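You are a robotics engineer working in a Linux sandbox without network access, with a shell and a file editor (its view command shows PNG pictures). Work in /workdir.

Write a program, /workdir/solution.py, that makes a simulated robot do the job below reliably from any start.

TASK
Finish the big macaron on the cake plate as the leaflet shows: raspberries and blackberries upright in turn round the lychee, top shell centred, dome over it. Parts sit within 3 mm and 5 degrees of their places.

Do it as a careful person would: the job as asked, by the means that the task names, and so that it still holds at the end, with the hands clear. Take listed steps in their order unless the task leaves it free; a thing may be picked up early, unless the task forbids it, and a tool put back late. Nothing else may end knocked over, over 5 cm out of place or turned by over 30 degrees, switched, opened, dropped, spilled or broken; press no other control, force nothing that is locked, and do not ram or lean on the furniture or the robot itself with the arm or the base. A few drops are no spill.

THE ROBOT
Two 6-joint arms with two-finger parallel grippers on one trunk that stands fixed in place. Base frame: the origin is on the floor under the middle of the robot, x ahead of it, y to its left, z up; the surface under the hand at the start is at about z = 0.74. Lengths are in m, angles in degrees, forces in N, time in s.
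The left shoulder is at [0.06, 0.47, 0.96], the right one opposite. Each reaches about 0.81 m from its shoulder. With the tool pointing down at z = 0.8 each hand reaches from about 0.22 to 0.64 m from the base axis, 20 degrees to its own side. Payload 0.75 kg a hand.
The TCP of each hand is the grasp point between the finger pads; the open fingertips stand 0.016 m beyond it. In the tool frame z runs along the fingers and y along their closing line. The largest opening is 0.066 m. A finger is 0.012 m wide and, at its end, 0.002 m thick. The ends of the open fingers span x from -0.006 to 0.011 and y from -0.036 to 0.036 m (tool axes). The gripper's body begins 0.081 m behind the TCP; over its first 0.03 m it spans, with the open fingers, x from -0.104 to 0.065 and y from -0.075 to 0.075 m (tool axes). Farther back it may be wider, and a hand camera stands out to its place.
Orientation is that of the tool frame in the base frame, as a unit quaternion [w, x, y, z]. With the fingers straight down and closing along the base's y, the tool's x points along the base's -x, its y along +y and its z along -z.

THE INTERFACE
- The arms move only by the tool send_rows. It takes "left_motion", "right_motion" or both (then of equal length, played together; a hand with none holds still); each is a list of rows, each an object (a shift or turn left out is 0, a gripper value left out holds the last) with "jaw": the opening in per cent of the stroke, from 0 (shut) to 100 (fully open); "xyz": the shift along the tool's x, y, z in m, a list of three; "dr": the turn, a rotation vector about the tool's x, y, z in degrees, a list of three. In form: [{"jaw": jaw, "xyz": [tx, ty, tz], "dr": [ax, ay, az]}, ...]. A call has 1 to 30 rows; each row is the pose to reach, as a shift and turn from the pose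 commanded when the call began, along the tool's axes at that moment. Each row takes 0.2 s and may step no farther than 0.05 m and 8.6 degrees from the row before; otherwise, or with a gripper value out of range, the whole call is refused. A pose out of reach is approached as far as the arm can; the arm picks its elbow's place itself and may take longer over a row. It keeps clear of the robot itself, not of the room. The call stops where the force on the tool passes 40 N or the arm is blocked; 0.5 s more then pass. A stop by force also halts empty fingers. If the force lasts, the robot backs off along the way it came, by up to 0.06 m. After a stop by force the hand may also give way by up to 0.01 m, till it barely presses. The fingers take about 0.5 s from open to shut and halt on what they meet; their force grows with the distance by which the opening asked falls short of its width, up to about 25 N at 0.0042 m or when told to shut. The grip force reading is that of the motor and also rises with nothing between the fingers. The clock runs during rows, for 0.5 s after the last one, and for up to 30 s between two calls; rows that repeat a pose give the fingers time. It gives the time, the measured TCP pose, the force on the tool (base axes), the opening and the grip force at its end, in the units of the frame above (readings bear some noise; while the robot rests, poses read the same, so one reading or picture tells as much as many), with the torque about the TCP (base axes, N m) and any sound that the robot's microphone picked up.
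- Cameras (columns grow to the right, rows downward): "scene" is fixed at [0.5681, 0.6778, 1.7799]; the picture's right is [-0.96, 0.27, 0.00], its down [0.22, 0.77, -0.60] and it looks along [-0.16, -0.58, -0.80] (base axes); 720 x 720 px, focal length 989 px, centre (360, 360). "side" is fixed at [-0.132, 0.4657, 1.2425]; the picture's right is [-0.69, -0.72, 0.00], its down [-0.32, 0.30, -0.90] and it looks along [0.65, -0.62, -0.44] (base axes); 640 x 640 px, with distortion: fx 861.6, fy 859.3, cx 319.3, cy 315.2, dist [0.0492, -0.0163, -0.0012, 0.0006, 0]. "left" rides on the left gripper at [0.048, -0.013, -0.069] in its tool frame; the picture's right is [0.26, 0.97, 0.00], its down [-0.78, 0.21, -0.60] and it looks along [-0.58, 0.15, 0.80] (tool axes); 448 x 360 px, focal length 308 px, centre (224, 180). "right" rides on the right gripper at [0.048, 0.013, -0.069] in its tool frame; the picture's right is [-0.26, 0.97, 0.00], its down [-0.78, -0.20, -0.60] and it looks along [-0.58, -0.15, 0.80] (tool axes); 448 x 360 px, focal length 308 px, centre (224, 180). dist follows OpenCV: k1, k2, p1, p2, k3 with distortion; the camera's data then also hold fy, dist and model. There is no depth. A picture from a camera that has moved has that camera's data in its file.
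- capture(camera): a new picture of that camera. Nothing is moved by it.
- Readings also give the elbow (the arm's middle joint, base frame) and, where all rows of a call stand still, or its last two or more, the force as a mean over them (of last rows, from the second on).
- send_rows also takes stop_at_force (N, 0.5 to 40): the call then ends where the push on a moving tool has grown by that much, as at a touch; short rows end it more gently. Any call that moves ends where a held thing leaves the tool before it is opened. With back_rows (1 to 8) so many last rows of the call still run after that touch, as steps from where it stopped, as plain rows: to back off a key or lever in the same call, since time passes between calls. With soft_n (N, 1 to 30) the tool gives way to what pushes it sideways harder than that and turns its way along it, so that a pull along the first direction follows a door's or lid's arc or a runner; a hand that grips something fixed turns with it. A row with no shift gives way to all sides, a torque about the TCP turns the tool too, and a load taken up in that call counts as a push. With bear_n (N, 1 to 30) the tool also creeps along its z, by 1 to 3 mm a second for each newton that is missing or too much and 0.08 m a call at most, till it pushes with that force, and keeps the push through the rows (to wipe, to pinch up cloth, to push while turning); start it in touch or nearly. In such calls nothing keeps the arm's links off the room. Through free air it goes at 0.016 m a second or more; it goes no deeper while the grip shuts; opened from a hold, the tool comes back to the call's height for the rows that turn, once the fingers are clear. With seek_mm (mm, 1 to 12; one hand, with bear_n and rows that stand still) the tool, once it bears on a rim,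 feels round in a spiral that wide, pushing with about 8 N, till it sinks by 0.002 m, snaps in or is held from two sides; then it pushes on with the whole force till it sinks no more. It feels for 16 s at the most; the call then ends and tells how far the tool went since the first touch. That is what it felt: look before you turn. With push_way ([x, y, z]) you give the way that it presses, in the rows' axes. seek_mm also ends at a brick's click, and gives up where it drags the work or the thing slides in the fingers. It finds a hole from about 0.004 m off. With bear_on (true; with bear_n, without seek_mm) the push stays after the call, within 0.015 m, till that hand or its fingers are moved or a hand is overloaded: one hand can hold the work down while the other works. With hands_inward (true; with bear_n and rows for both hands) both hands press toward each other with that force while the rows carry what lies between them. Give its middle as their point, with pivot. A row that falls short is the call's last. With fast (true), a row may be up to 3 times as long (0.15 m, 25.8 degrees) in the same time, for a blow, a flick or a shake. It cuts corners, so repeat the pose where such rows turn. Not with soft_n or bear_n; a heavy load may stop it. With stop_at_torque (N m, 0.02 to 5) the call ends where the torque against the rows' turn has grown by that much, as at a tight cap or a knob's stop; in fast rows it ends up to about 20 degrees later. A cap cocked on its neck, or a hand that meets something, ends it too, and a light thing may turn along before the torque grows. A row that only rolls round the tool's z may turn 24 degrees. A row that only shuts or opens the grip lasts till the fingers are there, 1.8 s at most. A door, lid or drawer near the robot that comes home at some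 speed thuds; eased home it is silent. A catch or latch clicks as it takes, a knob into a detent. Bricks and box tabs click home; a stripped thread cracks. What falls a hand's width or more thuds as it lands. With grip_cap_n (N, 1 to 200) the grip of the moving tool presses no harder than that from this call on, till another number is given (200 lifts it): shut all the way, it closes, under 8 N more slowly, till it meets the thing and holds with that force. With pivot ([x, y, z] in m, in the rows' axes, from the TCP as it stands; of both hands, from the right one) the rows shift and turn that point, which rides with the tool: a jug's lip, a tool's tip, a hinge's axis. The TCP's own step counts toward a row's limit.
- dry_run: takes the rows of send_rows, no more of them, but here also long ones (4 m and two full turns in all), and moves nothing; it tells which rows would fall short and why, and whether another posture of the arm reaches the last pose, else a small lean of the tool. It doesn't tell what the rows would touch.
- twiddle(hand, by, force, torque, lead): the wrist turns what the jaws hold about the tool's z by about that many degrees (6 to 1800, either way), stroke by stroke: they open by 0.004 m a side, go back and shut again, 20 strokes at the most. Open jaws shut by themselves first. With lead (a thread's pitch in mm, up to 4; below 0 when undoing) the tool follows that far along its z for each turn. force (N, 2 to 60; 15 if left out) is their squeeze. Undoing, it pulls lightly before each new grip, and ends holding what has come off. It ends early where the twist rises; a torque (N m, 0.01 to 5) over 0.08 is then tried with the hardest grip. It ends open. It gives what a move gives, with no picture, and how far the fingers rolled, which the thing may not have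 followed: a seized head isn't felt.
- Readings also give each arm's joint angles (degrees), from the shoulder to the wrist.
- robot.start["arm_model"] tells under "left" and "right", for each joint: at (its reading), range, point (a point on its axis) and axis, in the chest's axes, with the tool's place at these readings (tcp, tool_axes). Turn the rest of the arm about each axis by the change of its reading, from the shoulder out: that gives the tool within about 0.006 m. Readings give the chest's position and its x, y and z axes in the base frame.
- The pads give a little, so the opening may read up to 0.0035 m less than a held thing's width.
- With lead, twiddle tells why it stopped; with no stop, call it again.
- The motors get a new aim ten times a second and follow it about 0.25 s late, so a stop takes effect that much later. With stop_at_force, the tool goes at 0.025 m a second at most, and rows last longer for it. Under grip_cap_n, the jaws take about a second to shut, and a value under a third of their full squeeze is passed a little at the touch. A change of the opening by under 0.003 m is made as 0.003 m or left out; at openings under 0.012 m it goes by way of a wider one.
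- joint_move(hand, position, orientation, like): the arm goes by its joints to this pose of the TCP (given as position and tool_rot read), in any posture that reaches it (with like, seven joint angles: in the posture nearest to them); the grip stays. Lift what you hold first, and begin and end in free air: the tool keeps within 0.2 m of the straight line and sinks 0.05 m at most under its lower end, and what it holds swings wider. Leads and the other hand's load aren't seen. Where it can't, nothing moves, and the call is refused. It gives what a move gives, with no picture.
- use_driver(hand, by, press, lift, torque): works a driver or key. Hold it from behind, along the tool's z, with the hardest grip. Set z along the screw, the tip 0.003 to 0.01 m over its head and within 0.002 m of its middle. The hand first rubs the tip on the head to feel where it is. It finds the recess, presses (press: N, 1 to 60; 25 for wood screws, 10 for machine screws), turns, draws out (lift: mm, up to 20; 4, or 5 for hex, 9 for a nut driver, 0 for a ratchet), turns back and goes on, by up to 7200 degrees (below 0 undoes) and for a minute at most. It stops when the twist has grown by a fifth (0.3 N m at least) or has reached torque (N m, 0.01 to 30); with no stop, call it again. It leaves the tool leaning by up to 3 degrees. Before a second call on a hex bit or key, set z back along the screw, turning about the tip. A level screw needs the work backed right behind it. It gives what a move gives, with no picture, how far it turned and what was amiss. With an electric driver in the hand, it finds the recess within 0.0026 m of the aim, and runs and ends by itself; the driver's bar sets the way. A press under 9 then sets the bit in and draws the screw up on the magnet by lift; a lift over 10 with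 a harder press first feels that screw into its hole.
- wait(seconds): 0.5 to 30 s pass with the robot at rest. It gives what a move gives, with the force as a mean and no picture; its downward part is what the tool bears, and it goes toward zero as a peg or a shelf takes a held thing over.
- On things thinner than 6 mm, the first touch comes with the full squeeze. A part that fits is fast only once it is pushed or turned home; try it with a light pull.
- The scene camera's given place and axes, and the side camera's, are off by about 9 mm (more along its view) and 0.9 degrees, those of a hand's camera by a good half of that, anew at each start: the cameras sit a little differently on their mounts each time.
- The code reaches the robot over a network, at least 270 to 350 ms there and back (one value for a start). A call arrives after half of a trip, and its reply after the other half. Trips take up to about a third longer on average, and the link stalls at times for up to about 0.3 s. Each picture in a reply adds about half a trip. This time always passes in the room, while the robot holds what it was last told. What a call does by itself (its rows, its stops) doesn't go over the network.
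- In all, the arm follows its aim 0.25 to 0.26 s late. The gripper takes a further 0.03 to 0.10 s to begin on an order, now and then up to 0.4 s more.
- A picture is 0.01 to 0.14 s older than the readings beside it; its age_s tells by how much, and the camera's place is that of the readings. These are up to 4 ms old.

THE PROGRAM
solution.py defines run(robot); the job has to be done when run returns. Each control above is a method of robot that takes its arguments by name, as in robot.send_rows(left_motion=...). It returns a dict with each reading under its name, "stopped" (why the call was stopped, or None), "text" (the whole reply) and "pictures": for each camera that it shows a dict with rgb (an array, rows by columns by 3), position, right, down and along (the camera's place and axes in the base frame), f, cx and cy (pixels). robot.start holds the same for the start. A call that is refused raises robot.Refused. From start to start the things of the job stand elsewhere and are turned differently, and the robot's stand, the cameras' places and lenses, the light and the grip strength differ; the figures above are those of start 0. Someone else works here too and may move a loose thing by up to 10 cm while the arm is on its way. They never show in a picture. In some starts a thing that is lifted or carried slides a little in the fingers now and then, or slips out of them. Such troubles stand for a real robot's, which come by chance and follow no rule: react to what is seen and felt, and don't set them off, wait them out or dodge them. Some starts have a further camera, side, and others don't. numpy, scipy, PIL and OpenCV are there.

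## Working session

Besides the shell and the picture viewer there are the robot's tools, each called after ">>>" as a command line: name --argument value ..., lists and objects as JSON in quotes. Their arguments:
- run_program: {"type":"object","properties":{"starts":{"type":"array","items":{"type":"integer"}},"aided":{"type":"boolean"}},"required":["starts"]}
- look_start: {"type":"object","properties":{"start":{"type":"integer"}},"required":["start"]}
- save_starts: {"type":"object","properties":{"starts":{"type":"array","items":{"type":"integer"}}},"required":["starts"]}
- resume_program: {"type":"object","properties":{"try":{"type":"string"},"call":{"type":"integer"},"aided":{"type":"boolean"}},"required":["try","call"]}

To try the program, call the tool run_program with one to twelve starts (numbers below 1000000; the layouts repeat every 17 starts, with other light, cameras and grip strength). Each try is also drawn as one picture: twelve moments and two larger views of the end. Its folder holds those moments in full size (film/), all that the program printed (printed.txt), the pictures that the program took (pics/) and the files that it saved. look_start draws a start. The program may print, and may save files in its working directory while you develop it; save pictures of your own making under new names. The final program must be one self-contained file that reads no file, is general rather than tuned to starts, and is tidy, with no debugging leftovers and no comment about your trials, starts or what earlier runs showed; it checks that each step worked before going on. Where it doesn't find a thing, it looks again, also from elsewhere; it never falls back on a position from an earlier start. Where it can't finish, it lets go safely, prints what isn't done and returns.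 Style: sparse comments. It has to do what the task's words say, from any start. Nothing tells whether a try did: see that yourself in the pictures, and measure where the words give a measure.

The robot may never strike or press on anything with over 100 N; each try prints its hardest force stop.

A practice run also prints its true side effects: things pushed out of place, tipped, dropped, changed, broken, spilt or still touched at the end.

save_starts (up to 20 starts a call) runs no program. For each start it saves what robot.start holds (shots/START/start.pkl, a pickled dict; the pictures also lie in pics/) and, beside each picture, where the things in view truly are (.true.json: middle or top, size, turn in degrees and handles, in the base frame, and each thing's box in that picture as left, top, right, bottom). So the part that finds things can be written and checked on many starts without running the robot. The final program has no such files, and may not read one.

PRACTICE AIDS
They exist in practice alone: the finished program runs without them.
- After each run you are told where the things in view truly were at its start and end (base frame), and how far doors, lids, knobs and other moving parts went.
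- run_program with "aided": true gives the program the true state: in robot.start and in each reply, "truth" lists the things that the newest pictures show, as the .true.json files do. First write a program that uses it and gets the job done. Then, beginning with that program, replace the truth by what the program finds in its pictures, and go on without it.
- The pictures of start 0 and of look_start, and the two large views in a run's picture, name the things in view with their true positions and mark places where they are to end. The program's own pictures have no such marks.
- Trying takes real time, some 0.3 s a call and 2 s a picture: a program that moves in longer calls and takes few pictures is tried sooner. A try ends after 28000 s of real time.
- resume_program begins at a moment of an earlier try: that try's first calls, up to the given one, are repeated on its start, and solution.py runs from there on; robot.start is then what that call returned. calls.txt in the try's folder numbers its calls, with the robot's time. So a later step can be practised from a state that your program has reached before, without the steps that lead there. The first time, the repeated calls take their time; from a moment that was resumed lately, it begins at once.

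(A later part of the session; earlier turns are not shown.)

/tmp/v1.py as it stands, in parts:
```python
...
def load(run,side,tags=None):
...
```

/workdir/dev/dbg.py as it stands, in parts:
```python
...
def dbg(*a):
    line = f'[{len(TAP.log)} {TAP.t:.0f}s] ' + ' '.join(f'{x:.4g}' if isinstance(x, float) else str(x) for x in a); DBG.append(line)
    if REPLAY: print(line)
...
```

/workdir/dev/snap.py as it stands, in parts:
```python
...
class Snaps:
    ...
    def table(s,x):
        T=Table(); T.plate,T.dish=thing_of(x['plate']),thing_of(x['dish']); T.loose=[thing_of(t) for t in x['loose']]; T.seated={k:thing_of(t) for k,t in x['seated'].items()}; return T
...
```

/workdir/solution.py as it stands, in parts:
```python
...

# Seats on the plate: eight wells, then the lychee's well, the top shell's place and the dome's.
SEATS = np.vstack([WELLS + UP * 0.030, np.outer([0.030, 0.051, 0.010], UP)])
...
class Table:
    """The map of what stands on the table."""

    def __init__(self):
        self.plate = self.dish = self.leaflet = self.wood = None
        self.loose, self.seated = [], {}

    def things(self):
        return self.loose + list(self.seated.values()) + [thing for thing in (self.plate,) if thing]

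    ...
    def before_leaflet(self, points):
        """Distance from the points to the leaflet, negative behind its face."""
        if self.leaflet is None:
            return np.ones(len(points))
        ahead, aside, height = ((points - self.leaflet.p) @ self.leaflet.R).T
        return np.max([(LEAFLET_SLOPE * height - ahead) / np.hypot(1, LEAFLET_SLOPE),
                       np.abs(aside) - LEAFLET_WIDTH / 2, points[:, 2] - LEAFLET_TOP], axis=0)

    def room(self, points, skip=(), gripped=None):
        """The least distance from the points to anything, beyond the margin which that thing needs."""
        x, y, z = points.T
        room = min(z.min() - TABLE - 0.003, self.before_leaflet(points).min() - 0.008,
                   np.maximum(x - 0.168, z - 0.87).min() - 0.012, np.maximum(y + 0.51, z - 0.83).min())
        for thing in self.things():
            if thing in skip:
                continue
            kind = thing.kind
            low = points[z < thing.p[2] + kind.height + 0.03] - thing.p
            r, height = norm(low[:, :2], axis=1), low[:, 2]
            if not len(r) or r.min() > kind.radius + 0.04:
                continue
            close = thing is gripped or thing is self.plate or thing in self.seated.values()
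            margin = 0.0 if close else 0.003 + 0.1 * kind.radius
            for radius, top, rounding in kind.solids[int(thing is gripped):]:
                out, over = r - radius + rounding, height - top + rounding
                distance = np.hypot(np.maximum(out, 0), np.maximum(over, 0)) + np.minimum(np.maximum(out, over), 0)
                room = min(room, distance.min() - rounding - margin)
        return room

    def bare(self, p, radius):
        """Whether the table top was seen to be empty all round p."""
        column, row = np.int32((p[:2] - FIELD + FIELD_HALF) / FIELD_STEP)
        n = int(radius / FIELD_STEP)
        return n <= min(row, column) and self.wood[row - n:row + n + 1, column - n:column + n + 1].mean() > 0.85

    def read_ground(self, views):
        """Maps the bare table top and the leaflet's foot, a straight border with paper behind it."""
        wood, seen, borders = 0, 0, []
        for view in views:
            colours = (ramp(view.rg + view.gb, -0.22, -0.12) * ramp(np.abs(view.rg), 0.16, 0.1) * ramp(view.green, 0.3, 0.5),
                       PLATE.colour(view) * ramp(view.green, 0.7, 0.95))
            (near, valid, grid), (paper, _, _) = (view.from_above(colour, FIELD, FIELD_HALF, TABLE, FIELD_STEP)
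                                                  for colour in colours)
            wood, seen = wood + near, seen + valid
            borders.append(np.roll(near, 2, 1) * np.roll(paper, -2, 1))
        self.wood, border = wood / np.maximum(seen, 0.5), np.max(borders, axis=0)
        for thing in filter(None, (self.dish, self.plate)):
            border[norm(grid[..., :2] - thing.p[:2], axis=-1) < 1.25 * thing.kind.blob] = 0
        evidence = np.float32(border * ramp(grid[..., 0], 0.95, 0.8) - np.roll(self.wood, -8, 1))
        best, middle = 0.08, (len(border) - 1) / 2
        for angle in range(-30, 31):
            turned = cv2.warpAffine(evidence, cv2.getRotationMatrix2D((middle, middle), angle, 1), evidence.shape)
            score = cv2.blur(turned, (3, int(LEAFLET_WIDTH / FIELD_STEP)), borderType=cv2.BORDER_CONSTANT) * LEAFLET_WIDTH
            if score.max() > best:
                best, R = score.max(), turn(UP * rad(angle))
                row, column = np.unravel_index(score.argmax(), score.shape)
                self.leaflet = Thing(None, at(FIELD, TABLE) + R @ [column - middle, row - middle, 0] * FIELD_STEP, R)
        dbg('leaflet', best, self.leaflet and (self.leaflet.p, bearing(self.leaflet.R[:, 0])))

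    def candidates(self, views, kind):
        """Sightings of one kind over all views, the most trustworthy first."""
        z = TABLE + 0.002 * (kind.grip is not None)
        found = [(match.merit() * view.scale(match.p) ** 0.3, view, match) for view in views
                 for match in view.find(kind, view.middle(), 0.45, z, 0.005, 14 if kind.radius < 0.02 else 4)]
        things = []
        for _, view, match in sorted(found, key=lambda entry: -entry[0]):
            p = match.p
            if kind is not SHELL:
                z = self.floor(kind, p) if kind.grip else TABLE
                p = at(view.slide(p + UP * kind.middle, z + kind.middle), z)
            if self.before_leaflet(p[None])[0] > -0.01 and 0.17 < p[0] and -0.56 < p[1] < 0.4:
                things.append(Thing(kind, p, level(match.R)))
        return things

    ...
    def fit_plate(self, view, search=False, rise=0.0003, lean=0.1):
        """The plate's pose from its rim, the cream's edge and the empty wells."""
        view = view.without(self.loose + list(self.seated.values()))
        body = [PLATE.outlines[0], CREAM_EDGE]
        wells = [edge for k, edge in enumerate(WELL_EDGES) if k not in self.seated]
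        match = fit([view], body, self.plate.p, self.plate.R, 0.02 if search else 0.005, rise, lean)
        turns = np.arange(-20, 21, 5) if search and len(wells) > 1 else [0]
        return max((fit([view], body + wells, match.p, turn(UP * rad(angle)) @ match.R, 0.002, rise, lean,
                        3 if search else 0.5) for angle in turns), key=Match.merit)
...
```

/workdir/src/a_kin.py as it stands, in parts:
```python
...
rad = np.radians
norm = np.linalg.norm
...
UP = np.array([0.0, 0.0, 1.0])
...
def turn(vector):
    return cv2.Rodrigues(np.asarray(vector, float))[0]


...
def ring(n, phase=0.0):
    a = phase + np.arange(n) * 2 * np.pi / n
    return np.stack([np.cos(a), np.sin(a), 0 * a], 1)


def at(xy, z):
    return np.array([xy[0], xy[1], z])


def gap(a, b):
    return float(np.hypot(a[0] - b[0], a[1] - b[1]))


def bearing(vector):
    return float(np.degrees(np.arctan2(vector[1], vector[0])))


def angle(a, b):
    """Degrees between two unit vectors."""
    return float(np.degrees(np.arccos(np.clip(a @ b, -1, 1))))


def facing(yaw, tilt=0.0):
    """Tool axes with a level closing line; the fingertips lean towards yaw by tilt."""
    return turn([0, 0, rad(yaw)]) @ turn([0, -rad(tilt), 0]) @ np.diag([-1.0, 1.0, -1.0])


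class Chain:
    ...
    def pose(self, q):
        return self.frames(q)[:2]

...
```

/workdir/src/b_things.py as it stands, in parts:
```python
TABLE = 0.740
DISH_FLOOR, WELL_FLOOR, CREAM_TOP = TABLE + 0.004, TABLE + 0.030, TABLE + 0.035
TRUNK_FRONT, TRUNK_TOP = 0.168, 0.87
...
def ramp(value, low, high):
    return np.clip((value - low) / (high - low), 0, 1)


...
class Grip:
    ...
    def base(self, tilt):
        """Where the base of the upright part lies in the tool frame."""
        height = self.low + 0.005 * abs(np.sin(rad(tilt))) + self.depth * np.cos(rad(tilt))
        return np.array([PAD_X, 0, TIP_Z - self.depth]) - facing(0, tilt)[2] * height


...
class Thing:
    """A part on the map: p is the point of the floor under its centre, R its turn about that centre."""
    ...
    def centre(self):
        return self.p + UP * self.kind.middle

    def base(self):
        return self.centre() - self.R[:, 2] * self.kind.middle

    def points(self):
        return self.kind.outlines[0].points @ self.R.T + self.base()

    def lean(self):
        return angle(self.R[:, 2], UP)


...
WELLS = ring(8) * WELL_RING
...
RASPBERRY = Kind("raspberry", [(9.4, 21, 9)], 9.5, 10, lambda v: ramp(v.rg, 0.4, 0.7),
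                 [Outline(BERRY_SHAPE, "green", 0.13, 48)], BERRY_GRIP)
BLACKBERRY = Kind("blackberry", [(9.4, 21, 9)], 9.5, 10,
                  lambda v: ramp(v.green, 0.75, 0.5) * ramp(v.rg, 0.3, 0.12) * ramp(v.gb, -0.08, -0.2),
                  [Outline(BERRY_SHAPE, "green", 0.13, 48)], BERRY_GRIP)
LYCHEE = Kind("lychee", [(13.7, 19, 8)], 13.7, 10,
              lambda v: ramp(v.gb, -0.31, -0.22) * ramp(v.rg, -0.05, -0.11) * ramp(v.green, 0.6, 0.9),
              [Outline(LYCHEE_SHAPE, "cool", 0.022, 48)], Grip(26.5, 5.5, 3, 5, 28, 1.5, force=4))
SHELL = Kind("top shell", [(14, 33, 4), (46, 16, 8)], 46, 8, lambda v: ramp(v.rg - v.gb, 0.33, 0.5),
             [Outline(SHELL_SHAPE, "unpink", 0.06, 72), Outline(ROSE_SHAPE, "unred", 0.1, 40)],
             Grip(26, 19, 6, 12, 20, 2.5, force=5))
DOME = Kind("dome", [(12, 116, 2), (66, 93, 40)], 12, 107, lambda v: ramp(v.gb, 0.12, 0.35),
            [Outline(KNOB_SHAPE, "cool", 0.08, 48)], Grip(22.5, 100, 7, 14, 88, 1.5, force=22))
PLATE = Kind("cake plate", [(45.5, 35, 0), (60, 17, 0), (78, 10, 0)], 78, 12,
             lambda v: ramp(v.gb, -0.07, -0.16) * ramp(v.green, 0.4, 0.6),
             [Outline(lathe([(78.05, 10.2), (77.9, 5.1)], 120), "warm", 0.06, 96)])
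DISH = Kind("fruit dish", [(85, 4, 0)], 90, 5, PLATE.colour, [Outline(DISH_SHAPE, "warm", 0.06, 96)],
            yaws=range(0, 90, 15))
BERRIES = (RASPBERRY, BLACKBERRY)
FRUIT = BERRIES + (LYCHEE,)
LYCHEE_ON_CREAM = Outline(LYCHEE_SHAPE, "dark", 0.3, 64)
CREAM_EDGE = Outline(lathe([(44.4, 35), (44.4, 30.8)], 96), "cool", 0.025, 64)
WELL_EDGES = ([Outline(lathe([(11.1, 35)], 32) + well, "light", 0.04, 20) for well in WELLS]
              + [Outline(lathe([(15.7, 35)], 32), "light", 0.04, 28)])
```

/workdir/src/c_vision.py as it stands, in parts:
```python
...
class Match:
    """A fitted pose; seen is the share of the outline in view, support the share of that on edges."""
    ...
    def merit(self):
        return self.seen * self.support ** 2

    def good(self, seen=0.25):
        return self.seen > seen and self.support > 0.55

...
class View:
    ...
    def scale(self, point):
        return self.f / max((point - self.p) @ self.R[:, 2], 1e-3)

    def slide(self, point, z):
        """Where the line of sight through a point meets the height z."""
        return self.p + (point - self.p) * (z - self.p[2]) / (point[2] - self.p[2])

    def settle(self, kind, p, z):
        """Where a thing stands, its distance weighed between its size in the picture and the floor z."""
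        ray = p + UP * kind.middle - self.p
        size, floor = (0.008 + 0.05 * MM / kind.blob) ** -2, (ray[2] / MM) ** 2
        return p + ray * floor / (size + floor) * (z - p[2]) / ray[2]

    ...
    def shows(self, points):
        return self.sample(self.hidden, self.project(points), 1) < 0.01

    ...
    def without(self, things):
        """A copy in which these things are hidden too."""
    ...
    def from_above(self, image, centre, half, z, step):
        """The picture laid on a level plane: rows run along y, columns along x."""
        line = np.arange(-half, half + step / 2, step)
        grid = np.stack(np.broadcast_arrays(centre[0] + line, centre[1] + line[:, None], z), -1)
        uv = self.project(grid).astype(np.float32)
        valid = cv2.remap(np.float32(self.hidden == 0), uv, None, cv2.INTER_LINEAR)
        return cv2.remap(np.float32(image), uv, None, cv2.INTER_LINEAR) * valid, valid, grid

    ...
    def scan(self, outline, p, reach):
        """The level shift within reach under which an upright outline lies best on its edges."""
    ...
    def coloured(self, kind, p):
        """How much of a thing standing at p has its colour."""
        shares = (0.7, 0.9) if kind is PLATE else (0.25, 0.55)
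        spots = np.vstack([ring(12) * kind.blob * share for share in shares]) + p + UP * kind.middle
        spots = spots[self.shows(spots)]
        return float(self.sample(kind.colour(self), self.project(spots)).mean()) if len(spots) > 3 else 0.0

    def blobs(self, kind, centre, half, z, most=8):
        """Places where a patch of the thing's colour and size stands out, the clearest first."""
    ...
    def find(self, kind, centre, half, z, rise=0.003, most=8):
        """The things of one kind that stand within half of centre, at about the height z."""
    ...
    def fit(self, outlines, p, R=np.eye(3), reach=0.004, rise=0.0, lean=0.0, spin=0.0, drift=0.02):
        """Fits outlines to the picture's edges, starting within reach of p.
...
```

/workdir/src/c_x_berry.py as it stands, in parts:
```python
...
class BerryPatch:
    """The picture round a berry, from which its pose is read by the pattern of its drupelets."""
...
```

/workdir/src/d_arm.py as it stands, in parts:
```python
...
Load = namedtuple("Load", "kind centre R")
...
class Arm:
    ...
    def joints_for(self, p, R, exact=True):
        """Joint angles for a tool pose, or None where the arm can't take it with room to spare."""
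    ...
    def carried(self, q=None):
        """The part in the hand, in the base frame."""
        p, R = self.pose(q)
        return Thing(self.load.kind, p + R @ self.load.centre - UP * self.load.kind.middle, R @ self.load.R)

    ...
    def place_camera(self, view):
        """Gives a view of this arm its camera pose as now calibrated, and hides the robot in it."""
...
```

```bash
cd /workdir && cat > src/e_table.py <<'EOF'
# Seats on the plate: eight wells, then the lychee's well, the top shell's place and the dome's.
SEATS = np.vstack([WELLS + UP * 0.030, np.outer([0.030, 0.051, 0.010], UP)])
CENTRE, TOP, COVER = 8, 9, 10
STOCK = {SHELL: 1, DOME: 1, RASPBERRY: 4, BLACKBERRY: 4, LYCHEE: 1}
FIELD, FIELD_HALF, FIELD_STEP = np.array([0.5, -0.05]), 0.5, 0.004
LEAFLET_WIDTH, LEAFLET_TOP, LEAFLET_SLOPE = 0.42, 1.005, 0.506


def level(R):
    return turn(UP * rad(bearing(R[:, 0])))


def outside(a, b):
    """Signed distance to the corner where both a and b are negative."""
    return np.hypot(np.maximum(a, 0), np.maximum(b, 0)) + np.minimum(np.maximum(a, b), 0)


class Table:
    """The map of what stands on the table."""

    def __init__(self):
        self.plate = self.dish = self.leaflet = self.wood = None
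        self.loose, self.seated = [], {}

    def parts(self):
        return self.loose + list(self.seated.values())

    def things(self):
        return self.parts() + ([self.plate] if self.plate else [])

    def lacking(self):
        """The kinds of which not all parts are on the map."""
        return [kind for kind, count in STOCK.items() if sum(part.kind is kind for part in self.parts()) < count]

    def seat(self, k):
        return self.plate.p + self.plate.R @ SEATS[k]

    def on_plate(self, p, radius=PLATE.radius):
        return self.plate is not None and gap(p, self.plate.p) < radius

    def on_cream(self, p):
        return self.on_plate(p, 0.047)

    def riders(self):
        return [part for part in self.parts() if self.on_plate(part.p)]

    def move_plate(self, p, R):
        for part in self.riders():
            part.p = p + R @ self.plate.R.T @ (part.p - self.plate.p)
        self.plate.p, self.plate.R = p, R

    def beyond_dish(self, points):
        """How far the points lie outside the dish, seen from above."""
        if self.dish is None:
            return np.ones(len(points))
        return outside(*(np.abs((points - self.dish.p) @ self.dish.R)[:, :2].T - 0.071)) - 0.014

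    def floor(self, kind, p):
        """The height at which a thing at p stands."""
        if kind.grip is None:
            return TABLE
        if not self.on_plate(p):
            return DISH_FLOOR if self.beyond_dish(p[None])[0] < 0 else TABLE
        if kind not in FRUIT:
            return self.seat(TOP if kind is SHELL else COVER)[2]
        return WELL_FLOOR + 0.002 if self.on_cream(p) else TABLE + (0.017 if self.on_plate(p, 0.062) else 0.010)

    def headroom(self, kind, p):
        """How much higher than usual a part at p is taken, so that the fingertips stay above the cream."""
        return max(0.0, CREAM_TOP + 0.002 - p[2] - kind.grip.low) if self.on_cream(p) else 0.0

    def before_leaflet(self, points):
        """Distance from the points to the leaflet, negative behind its face."""
        if self.leaflet is None:
            return np.ones(len(points))
        ahead, aside, height = ((points - self.leaflet.p) @ self.leaflet.R).T
        return np.max([(LEAFLET_SLOPE * height - ahead) / np.hypot(1, LEAFLET_SLOPE),
                       np.abs(aside) - LEAFLET_WIDTH / 2, points[:, 2] - LEAFLET_TOP], axis=0)

    def room(self, points, gripped=None):
        """The least distance from the points to anything, beyond the margin which that thing needs."""
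        x, y, z = points.T
        beyond = self.beyond_dish(points)
        room = min(z.min() - TABLE - 0.003, self.before_leaflet(points).min() - 0.008,
                   np.maximum(x - TRUNK_FRONT, z - TRUNK_TOP).min() - 0.012, np.maximum(y + 0.51, z - 0.83).min(),
                   outside(beyond, z - DISH_FLOOR).min() - 0.003,
                   outside(np.abs(beyond + 0.002) - 0.002, z - TABLE - 0.011).min() - 0.002)
        for thing in self.things():
            kind = thing.kind
            low = points[z < thing.p[2] + kind.height + 0.03] - thing.p
            r, height = norm(low[:, :2], axis=1), low[:, 2]
            if not len(r) or r.min() > kind.radius + 0.04:
                continue
            margin = 0.0 if thing is gripped or self.on_plate(thing.p) else 0.003 + 0.1 * kind.radius
            for radius, top, rounding in kind.solids[int(thing is gripped):]:
                room = min(room, outside(r - radius + rounding, height - top + rounding).min() - rounding - margin)
        return room

    def bare(self, p, radius):
        """Whether the table top was seen to be empty all round p."""
        column, row = np.int32((p[:2] - FIELD + FIELD_HALF) / FIELD_STEP)
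        n = int(radius / FIELD_STEP)
        return n <= min(row, column) and self.wood[row - n:row + n + 1, column - n:column + n + 1].mean() > 0.85

    def read_ground(self, views):
        """Maps the bare table top and the leaflet's foot, a straight border with paper behind it."""
        wood, seen, borders = 0, 0, []
        for view in views:
            colours = (ramp(view.rg + view.gb, -0.22, -0.12) * ramp(np.abs(view.rg), 0.16, 0.1) * ramp(view.green, 0.3, 0.5),
                       PLATE.colour(view) * ramp(view.green, 0.7, 0.95))
            (near, valid, grid), (paper, _, _) = (view.from_above(colour, FIELD, FIELD_HALF, TABLE, FIELD_STEP)
                                                  for colour in colours)
            wood, seen = wood + near, seen + valid
            borders.append(np.roll(near, 2, 1) * np.roll(paper, -2, 1))
        self.wood, border = wood / np.maximum(seen, 0.5), np.max(borders, axis=0)
        for thing in filter(None, (self.dish, self.plate)):
            border[norm(grid[..., :2] - thing.p[:2], axis=-1) < 1.25 * thing.kind.blob] = 0
        evidence = np.float32(border * ramp(grid[..., 0], 0.95, 0.8) - np.roll(self.wood, -8, 1))
        best, middle = 0.08, (len(border) - 1) / 2
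        for yaw in range(-30, 31):
            turned = cv2.warpAffine(evidence, cv2.getRotationMatrix2D((middle, middle), yaw, 1), evidence.shape)
            score = cv2.blur(turned, (3, int(LEAFLET_WIDTH / FIELD_STEP)), borderType=cv2.BORDER_CONSTANT) * LEAFLET_WIDTH
            if score.max() > best:
                best, R = score.max(), turn(UP * rad(yaw))
                row, column = np.unravel_index(score.argmax(), score.shape)
                self.leaflet = Thing(None, at(FIELD, TABLE) + R @ [column - middle, row - middle, 0] * FIELD_STEP, R)
        dbg('leaflet', best, self.leaflet and (self.leaflet.p, bearing(self.leaflet.R[:, 0])))

    def stood(self, view, kind, p):
        """A thing that was sighted at p, moved along the line of sight till it stands on the floor there."""
        z = self.floor(kind, p)
        return Thing(kind, at(view.slide(p + UP * kind.middle, z + kind.middle), z))

    def candidates(self, views, kind):
        """Sightings of one kind over all views, the most trustworthy first."""
        z = TABLE + 0.002 * (kind.grip is not None)
        found = [(match.merit() * view.scale(match.p) ** 0.3, view, match) for view in views
                 for match in view.find(kind, view.middle(), 0.45, z, 0.005, 14 if kind in FRUIT else 4)]
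        things = [Thing(kind, match.p if kind is SHELL else self.stood(view, kind, match.p).p, level(match.R))
                  for _, view, match in sorted(found, key=lambda entry: -entry[0])]
        return [thing for thing in things
                if self.before_leaflet(thing.p[None])[0] > -0.01 and TRUNK_FRONT < thing.p[0] and -0.56 < thing.p[1] < 0.4]

    def read(self, views):
        """Draws the map anew from pictures; what lies on the plate rides along with it."""
        self.loose = [part for part in self.loose if self.on_plate(part.p)]
        for again in (False, True):
            plate = next(iter(self.candidates(views, PLATE)), None)
            if plate and self.plate:
                self.move_plate(plate.p, self.plate.R)
            self.plate = self.plate or plate
            dishes = [dish for dish in self.candidates(views, DISH) if not self.on_plate(dish.p, 0.12)]
            self.dish = next(iter(dishes), self.dish)
            if not again:
                self.read_ground(views)
        for kind in self.lacking():
            for thing in self.candidates(views, kind):
                if kind in self.lacking() and all(gap(thing.p, other.p) > other.kind.radius + 0.007 for other in self.things()):
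                    self.loose.append(thing)

    def fit_plate(self, view, search=False, rise=0.0003, lean=0.1, drift=0.02):
        """The plate's pose from its rim, the cream's edge and the empty wells."""
        view = view.without(self.parts())
        body = [PLATE.outlines[0], CREAM_EDGE]
        wells = [edge for k, edge in enumerate(WELL_EDGES) if k not in self.seated]
        match = view.fit(body, self.plate.p, self.plate.R, 0.02 if search else 0.005, rise, lean, drift=drift)
        yaws = np.arange(-20, 21, 5) if search and len(wells) > 1 else [0]
        return max((view.fit(body + wells, match.p, turn(UP * rad(yaw)) @ match.R, 0.002, rise, lean,
                             3 if search else 0.5, drift) for yaw in yaws), key=Match.merit)

    def track_plate(self, view, held=None, search=False, drift=0.02):
        """Puts the plate's place right, if the view shows it. Through the dome's glass the top shell tells it."""
        if TOP in self.seated and any(part and part.kind is DOME for part in self.riders() + [held]):
            shell = copy.copy(SHELL.outlines[0])
            shell.points = (self.seated[TOP].points() - self.plate.p) @ self.plate.R
            match = view.fit([shell], self.plate.p, self.plate.R, 0.02 if search else 0.005, 0.0003, drift=drift)
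        else:
            match = self.fit_plate(view.without([held] if held else []), search, drift=drift)
        dbg(' plate', (match.p - self.plate.p) * 1e3, bearing((match.R @ self.plate.R.T)[:, 0]), match.seen, match.support)
        if match.good(0.08):
            self.move_plate(at(match.p, TABLE), level(match.R))
        return match.good(0.08)

    def sight(self, view, thing, half=0.0, most=20):
        """The part as the view shows it, within half of its place and most degrees of its turn, or None."""
        kind, z = thing.kind, thing.p[2]
        view = view.without(other for other in self.parts()
                            if other is not thing and norm(other.centre() - view.p) < norm(thing.centre() - view.p))
        starts = [thing] + [Thing(kind, p, thing.R) for p in (view.blobs(kind, thing.p, half, z, 3) if half else [])]
        if kind is LYCHEE and self.on_cream(thing.p):
            if angle((view.p - thing.p) / norm(view.p - thing.p), UP) > 28:
                return thing
            match = view.scan(LYCHEE_ON_CREAM, thing.p, 0.0035)
            dbg(' scan', (match.p - thing.p) * 1e3, match.seen, match.support)
            return match.thing(kind) if match.support > 0.35 else None
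        match = Match(thing.p, thing.R)
        if kind not in BERRIES or not self.on_cream(thing.p):
            match = max((view.fit(kind.outlines, start.base(), thing.R, 0.004, 0.004, 2 * (kind is SHELL))
                         for start in starts), key=Match.merit)
        seen = match.thing(kind) if match.good() else None
        if seen and kind is not SHELL:
            seen.p = view.settle(kind, seen.p, z)
        dbg(' outline', kind.name, seen and (seen.p - thing.p) * 1e3, (match.p[2] - z) * 1e3, match.seen, match.support, seen and view.coloured(kind, seen.p))
        for start in ([seen] if seen else starts[:2]) if kind in BERRIES else []:
            pattern = BerryPatch(view, start.centre()).pose(0.0015 if seen else 0.004, thing.R, most)
            dbg(' pattern', kind.name, (pattern.thing(kind).p - thing.p) * 1e3, pattern.thing(kind).lean(), pattern.seen, pattern.support, view.coloured(kind, pattern.thing(kind).p))
            if pattern.support > 0.3:
                place = at(view.slide(pattern.thing(kind).centre(), z + kind.middle), z)
                seen = Thing(kind, seen.p if seen else place, pattern.R)
                break
        near = seen and norm(seen.p - thing.p) < half + 0.006
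        return seen if near and view.coloured(kind, seen.p) > 0.3 else None

    def find_strays(self, view):
        """Adds the parts that lie on the plate or right beside it but are not on the map."""
        for kind in self.lacking():
            z = self.floor(kind, self.plate.p)
            for p in view.without(self.riders()).blobs(kind, self.plate.p, PLATE.radius + 0.012, z, 5):
                seen = kind in self.lacking() and self.sight(view, self.stood(view, kind, p), 0, 180)
                if seen and all(norm(seen.centre() - other.centre()) > 0.015 for other in self.parts()):
                    self.loose.append(seen)


EOF
cat > /tmp/lo.py <<'EOF'
exec(open('/workdir/dev/snap.py').read())
S=Snaps('012_start9'); x=[x for x in S.snaps if x['load'] and x['load'][0]=='top shell'][0]
l=x['load']; x['load']=None; v=S.view(x); T=S.table(x); arm=v.arm
arm.load=Load(SHELL,l[1]+l[2][:,2]*.008,l[2]); p,R=x['tool']; yaw=bearing(-R[:,0]); t0=angle(R[:,2],-UP); print(yaw,t0)
for picktilt in (0,20,46):
  R0=facing(yaw,picktilt); arm.load=Load(SHELL,SHELL.grip.base(picktilt)+R0.T@UP*.008,R0.T)
  for tilt in sorted({picktilt,0,-15}):
   for rise in (0.02,.06):
    out=[]
    for back in (0,.04,.08,.12):
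      for side in (0,.05,-.05):
        R=facing(yaw,tilt); Y=turn(UP*rad(yaw)); q=arm.joints_for(T.seat(TOP)+UP*(.008+rise)+Y@[-back,side,0]-R@arm.load.centre,R)
        if q is None: out.append('  - '); continue
        w=copy.copy(v); w.motors=q-arm.joint_error; w=arm.place_camera(w).without([arm.carried(q)]+T.parts())
        out.append('%.2f'%w.shows(ring(72)*.078+T.plate.p+UP*.01).mean())
      out.append('|')
    print(picktilt,tilt,rise,*out)
EOF
python3 /tmp/lo.py
```

```text
55.47052681916812 0.09304876184343593
0 -15 0.02   -    -    -  | 0.26 0.40 0.18 | 0.17 0.28 0.31 | 0.10 0.15 0.39 |
0 -15 0.06   -    -    -  | 0.19 0.31 0.36 | 0.21 0.28 0.36 | 0.18 0.21 0.36 |
0 0 0.02 0.19 0.17 0.11 | 0.25 0.38 0.00 | 0.12 0.29 0.22 | 0.08 0.17 0.31 |
0 0 0.06 0.11 0.24 0.17 | 0.00 0.35 0.25 | 0.03 0.17 0.29 | 0.11 0.17 0.31 |
20 -15 0.02   -    -    -  | 0.29 0.39 0.18 | 0.22 0.32 0.35 | 0.10 0.21 0.46 |
20 -15 0.06   -    -    -  | 0.22 0.33 0.40 | 0.25 0.31 0.42 | 0.19 0.19 0.47 |
20 0 0.02 0.14 0.18 0.11 | 0.28 0.47 0.10 | 0.14 0.26 0.29 | 0.11 0.18 0.39 |
20 0 0.06 0.03 0.22 0.17 | 0.04 0.35 0.24 | 0.19 0.31 0.40 | 0.14 0.19 0.40 |
20 20 0.02 0.10 0.07 0.01 | 0.11 0.12 0.03 | 0.10 0.28 0.10 | 0.08 0.22 0.38 |
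20 20 0.06 0.04 0.10 0.06 | 0.03 0.18 0.10 | 0.00 0.21 0.15 | 0.00 0.00 0.29 |
46 -15 0.02   -    -    -  | 0.33 0.36 0.21 | 0.26 0.35 0.38 | 0.18 0.26 0.49 |
46 -15 0.06   -    -    -  | 0.29 0.31 0.40 | 0.29 0.32 0.43 | 0.24 0.32 0.62 |
46 0 0.02 0.28 0.25 0.17 | 0.31 0.47 0.17 | 0.22 0.28 0.32 | 0.15 0.28 0.47 |
46 0 0.06 0.00 0.26 0.25 | 0.24 0.31 0.31 | 0.25 0.29 0.47 | 0.17 0.24 0.50 |
46 46 0.02   -    -    -  |   -    -    -  |   -    -    -  |   -    -    -  |
46 46 0.06   -    -    -  |   -    -    -  |   -    -    -  |   -    -    -  |
```

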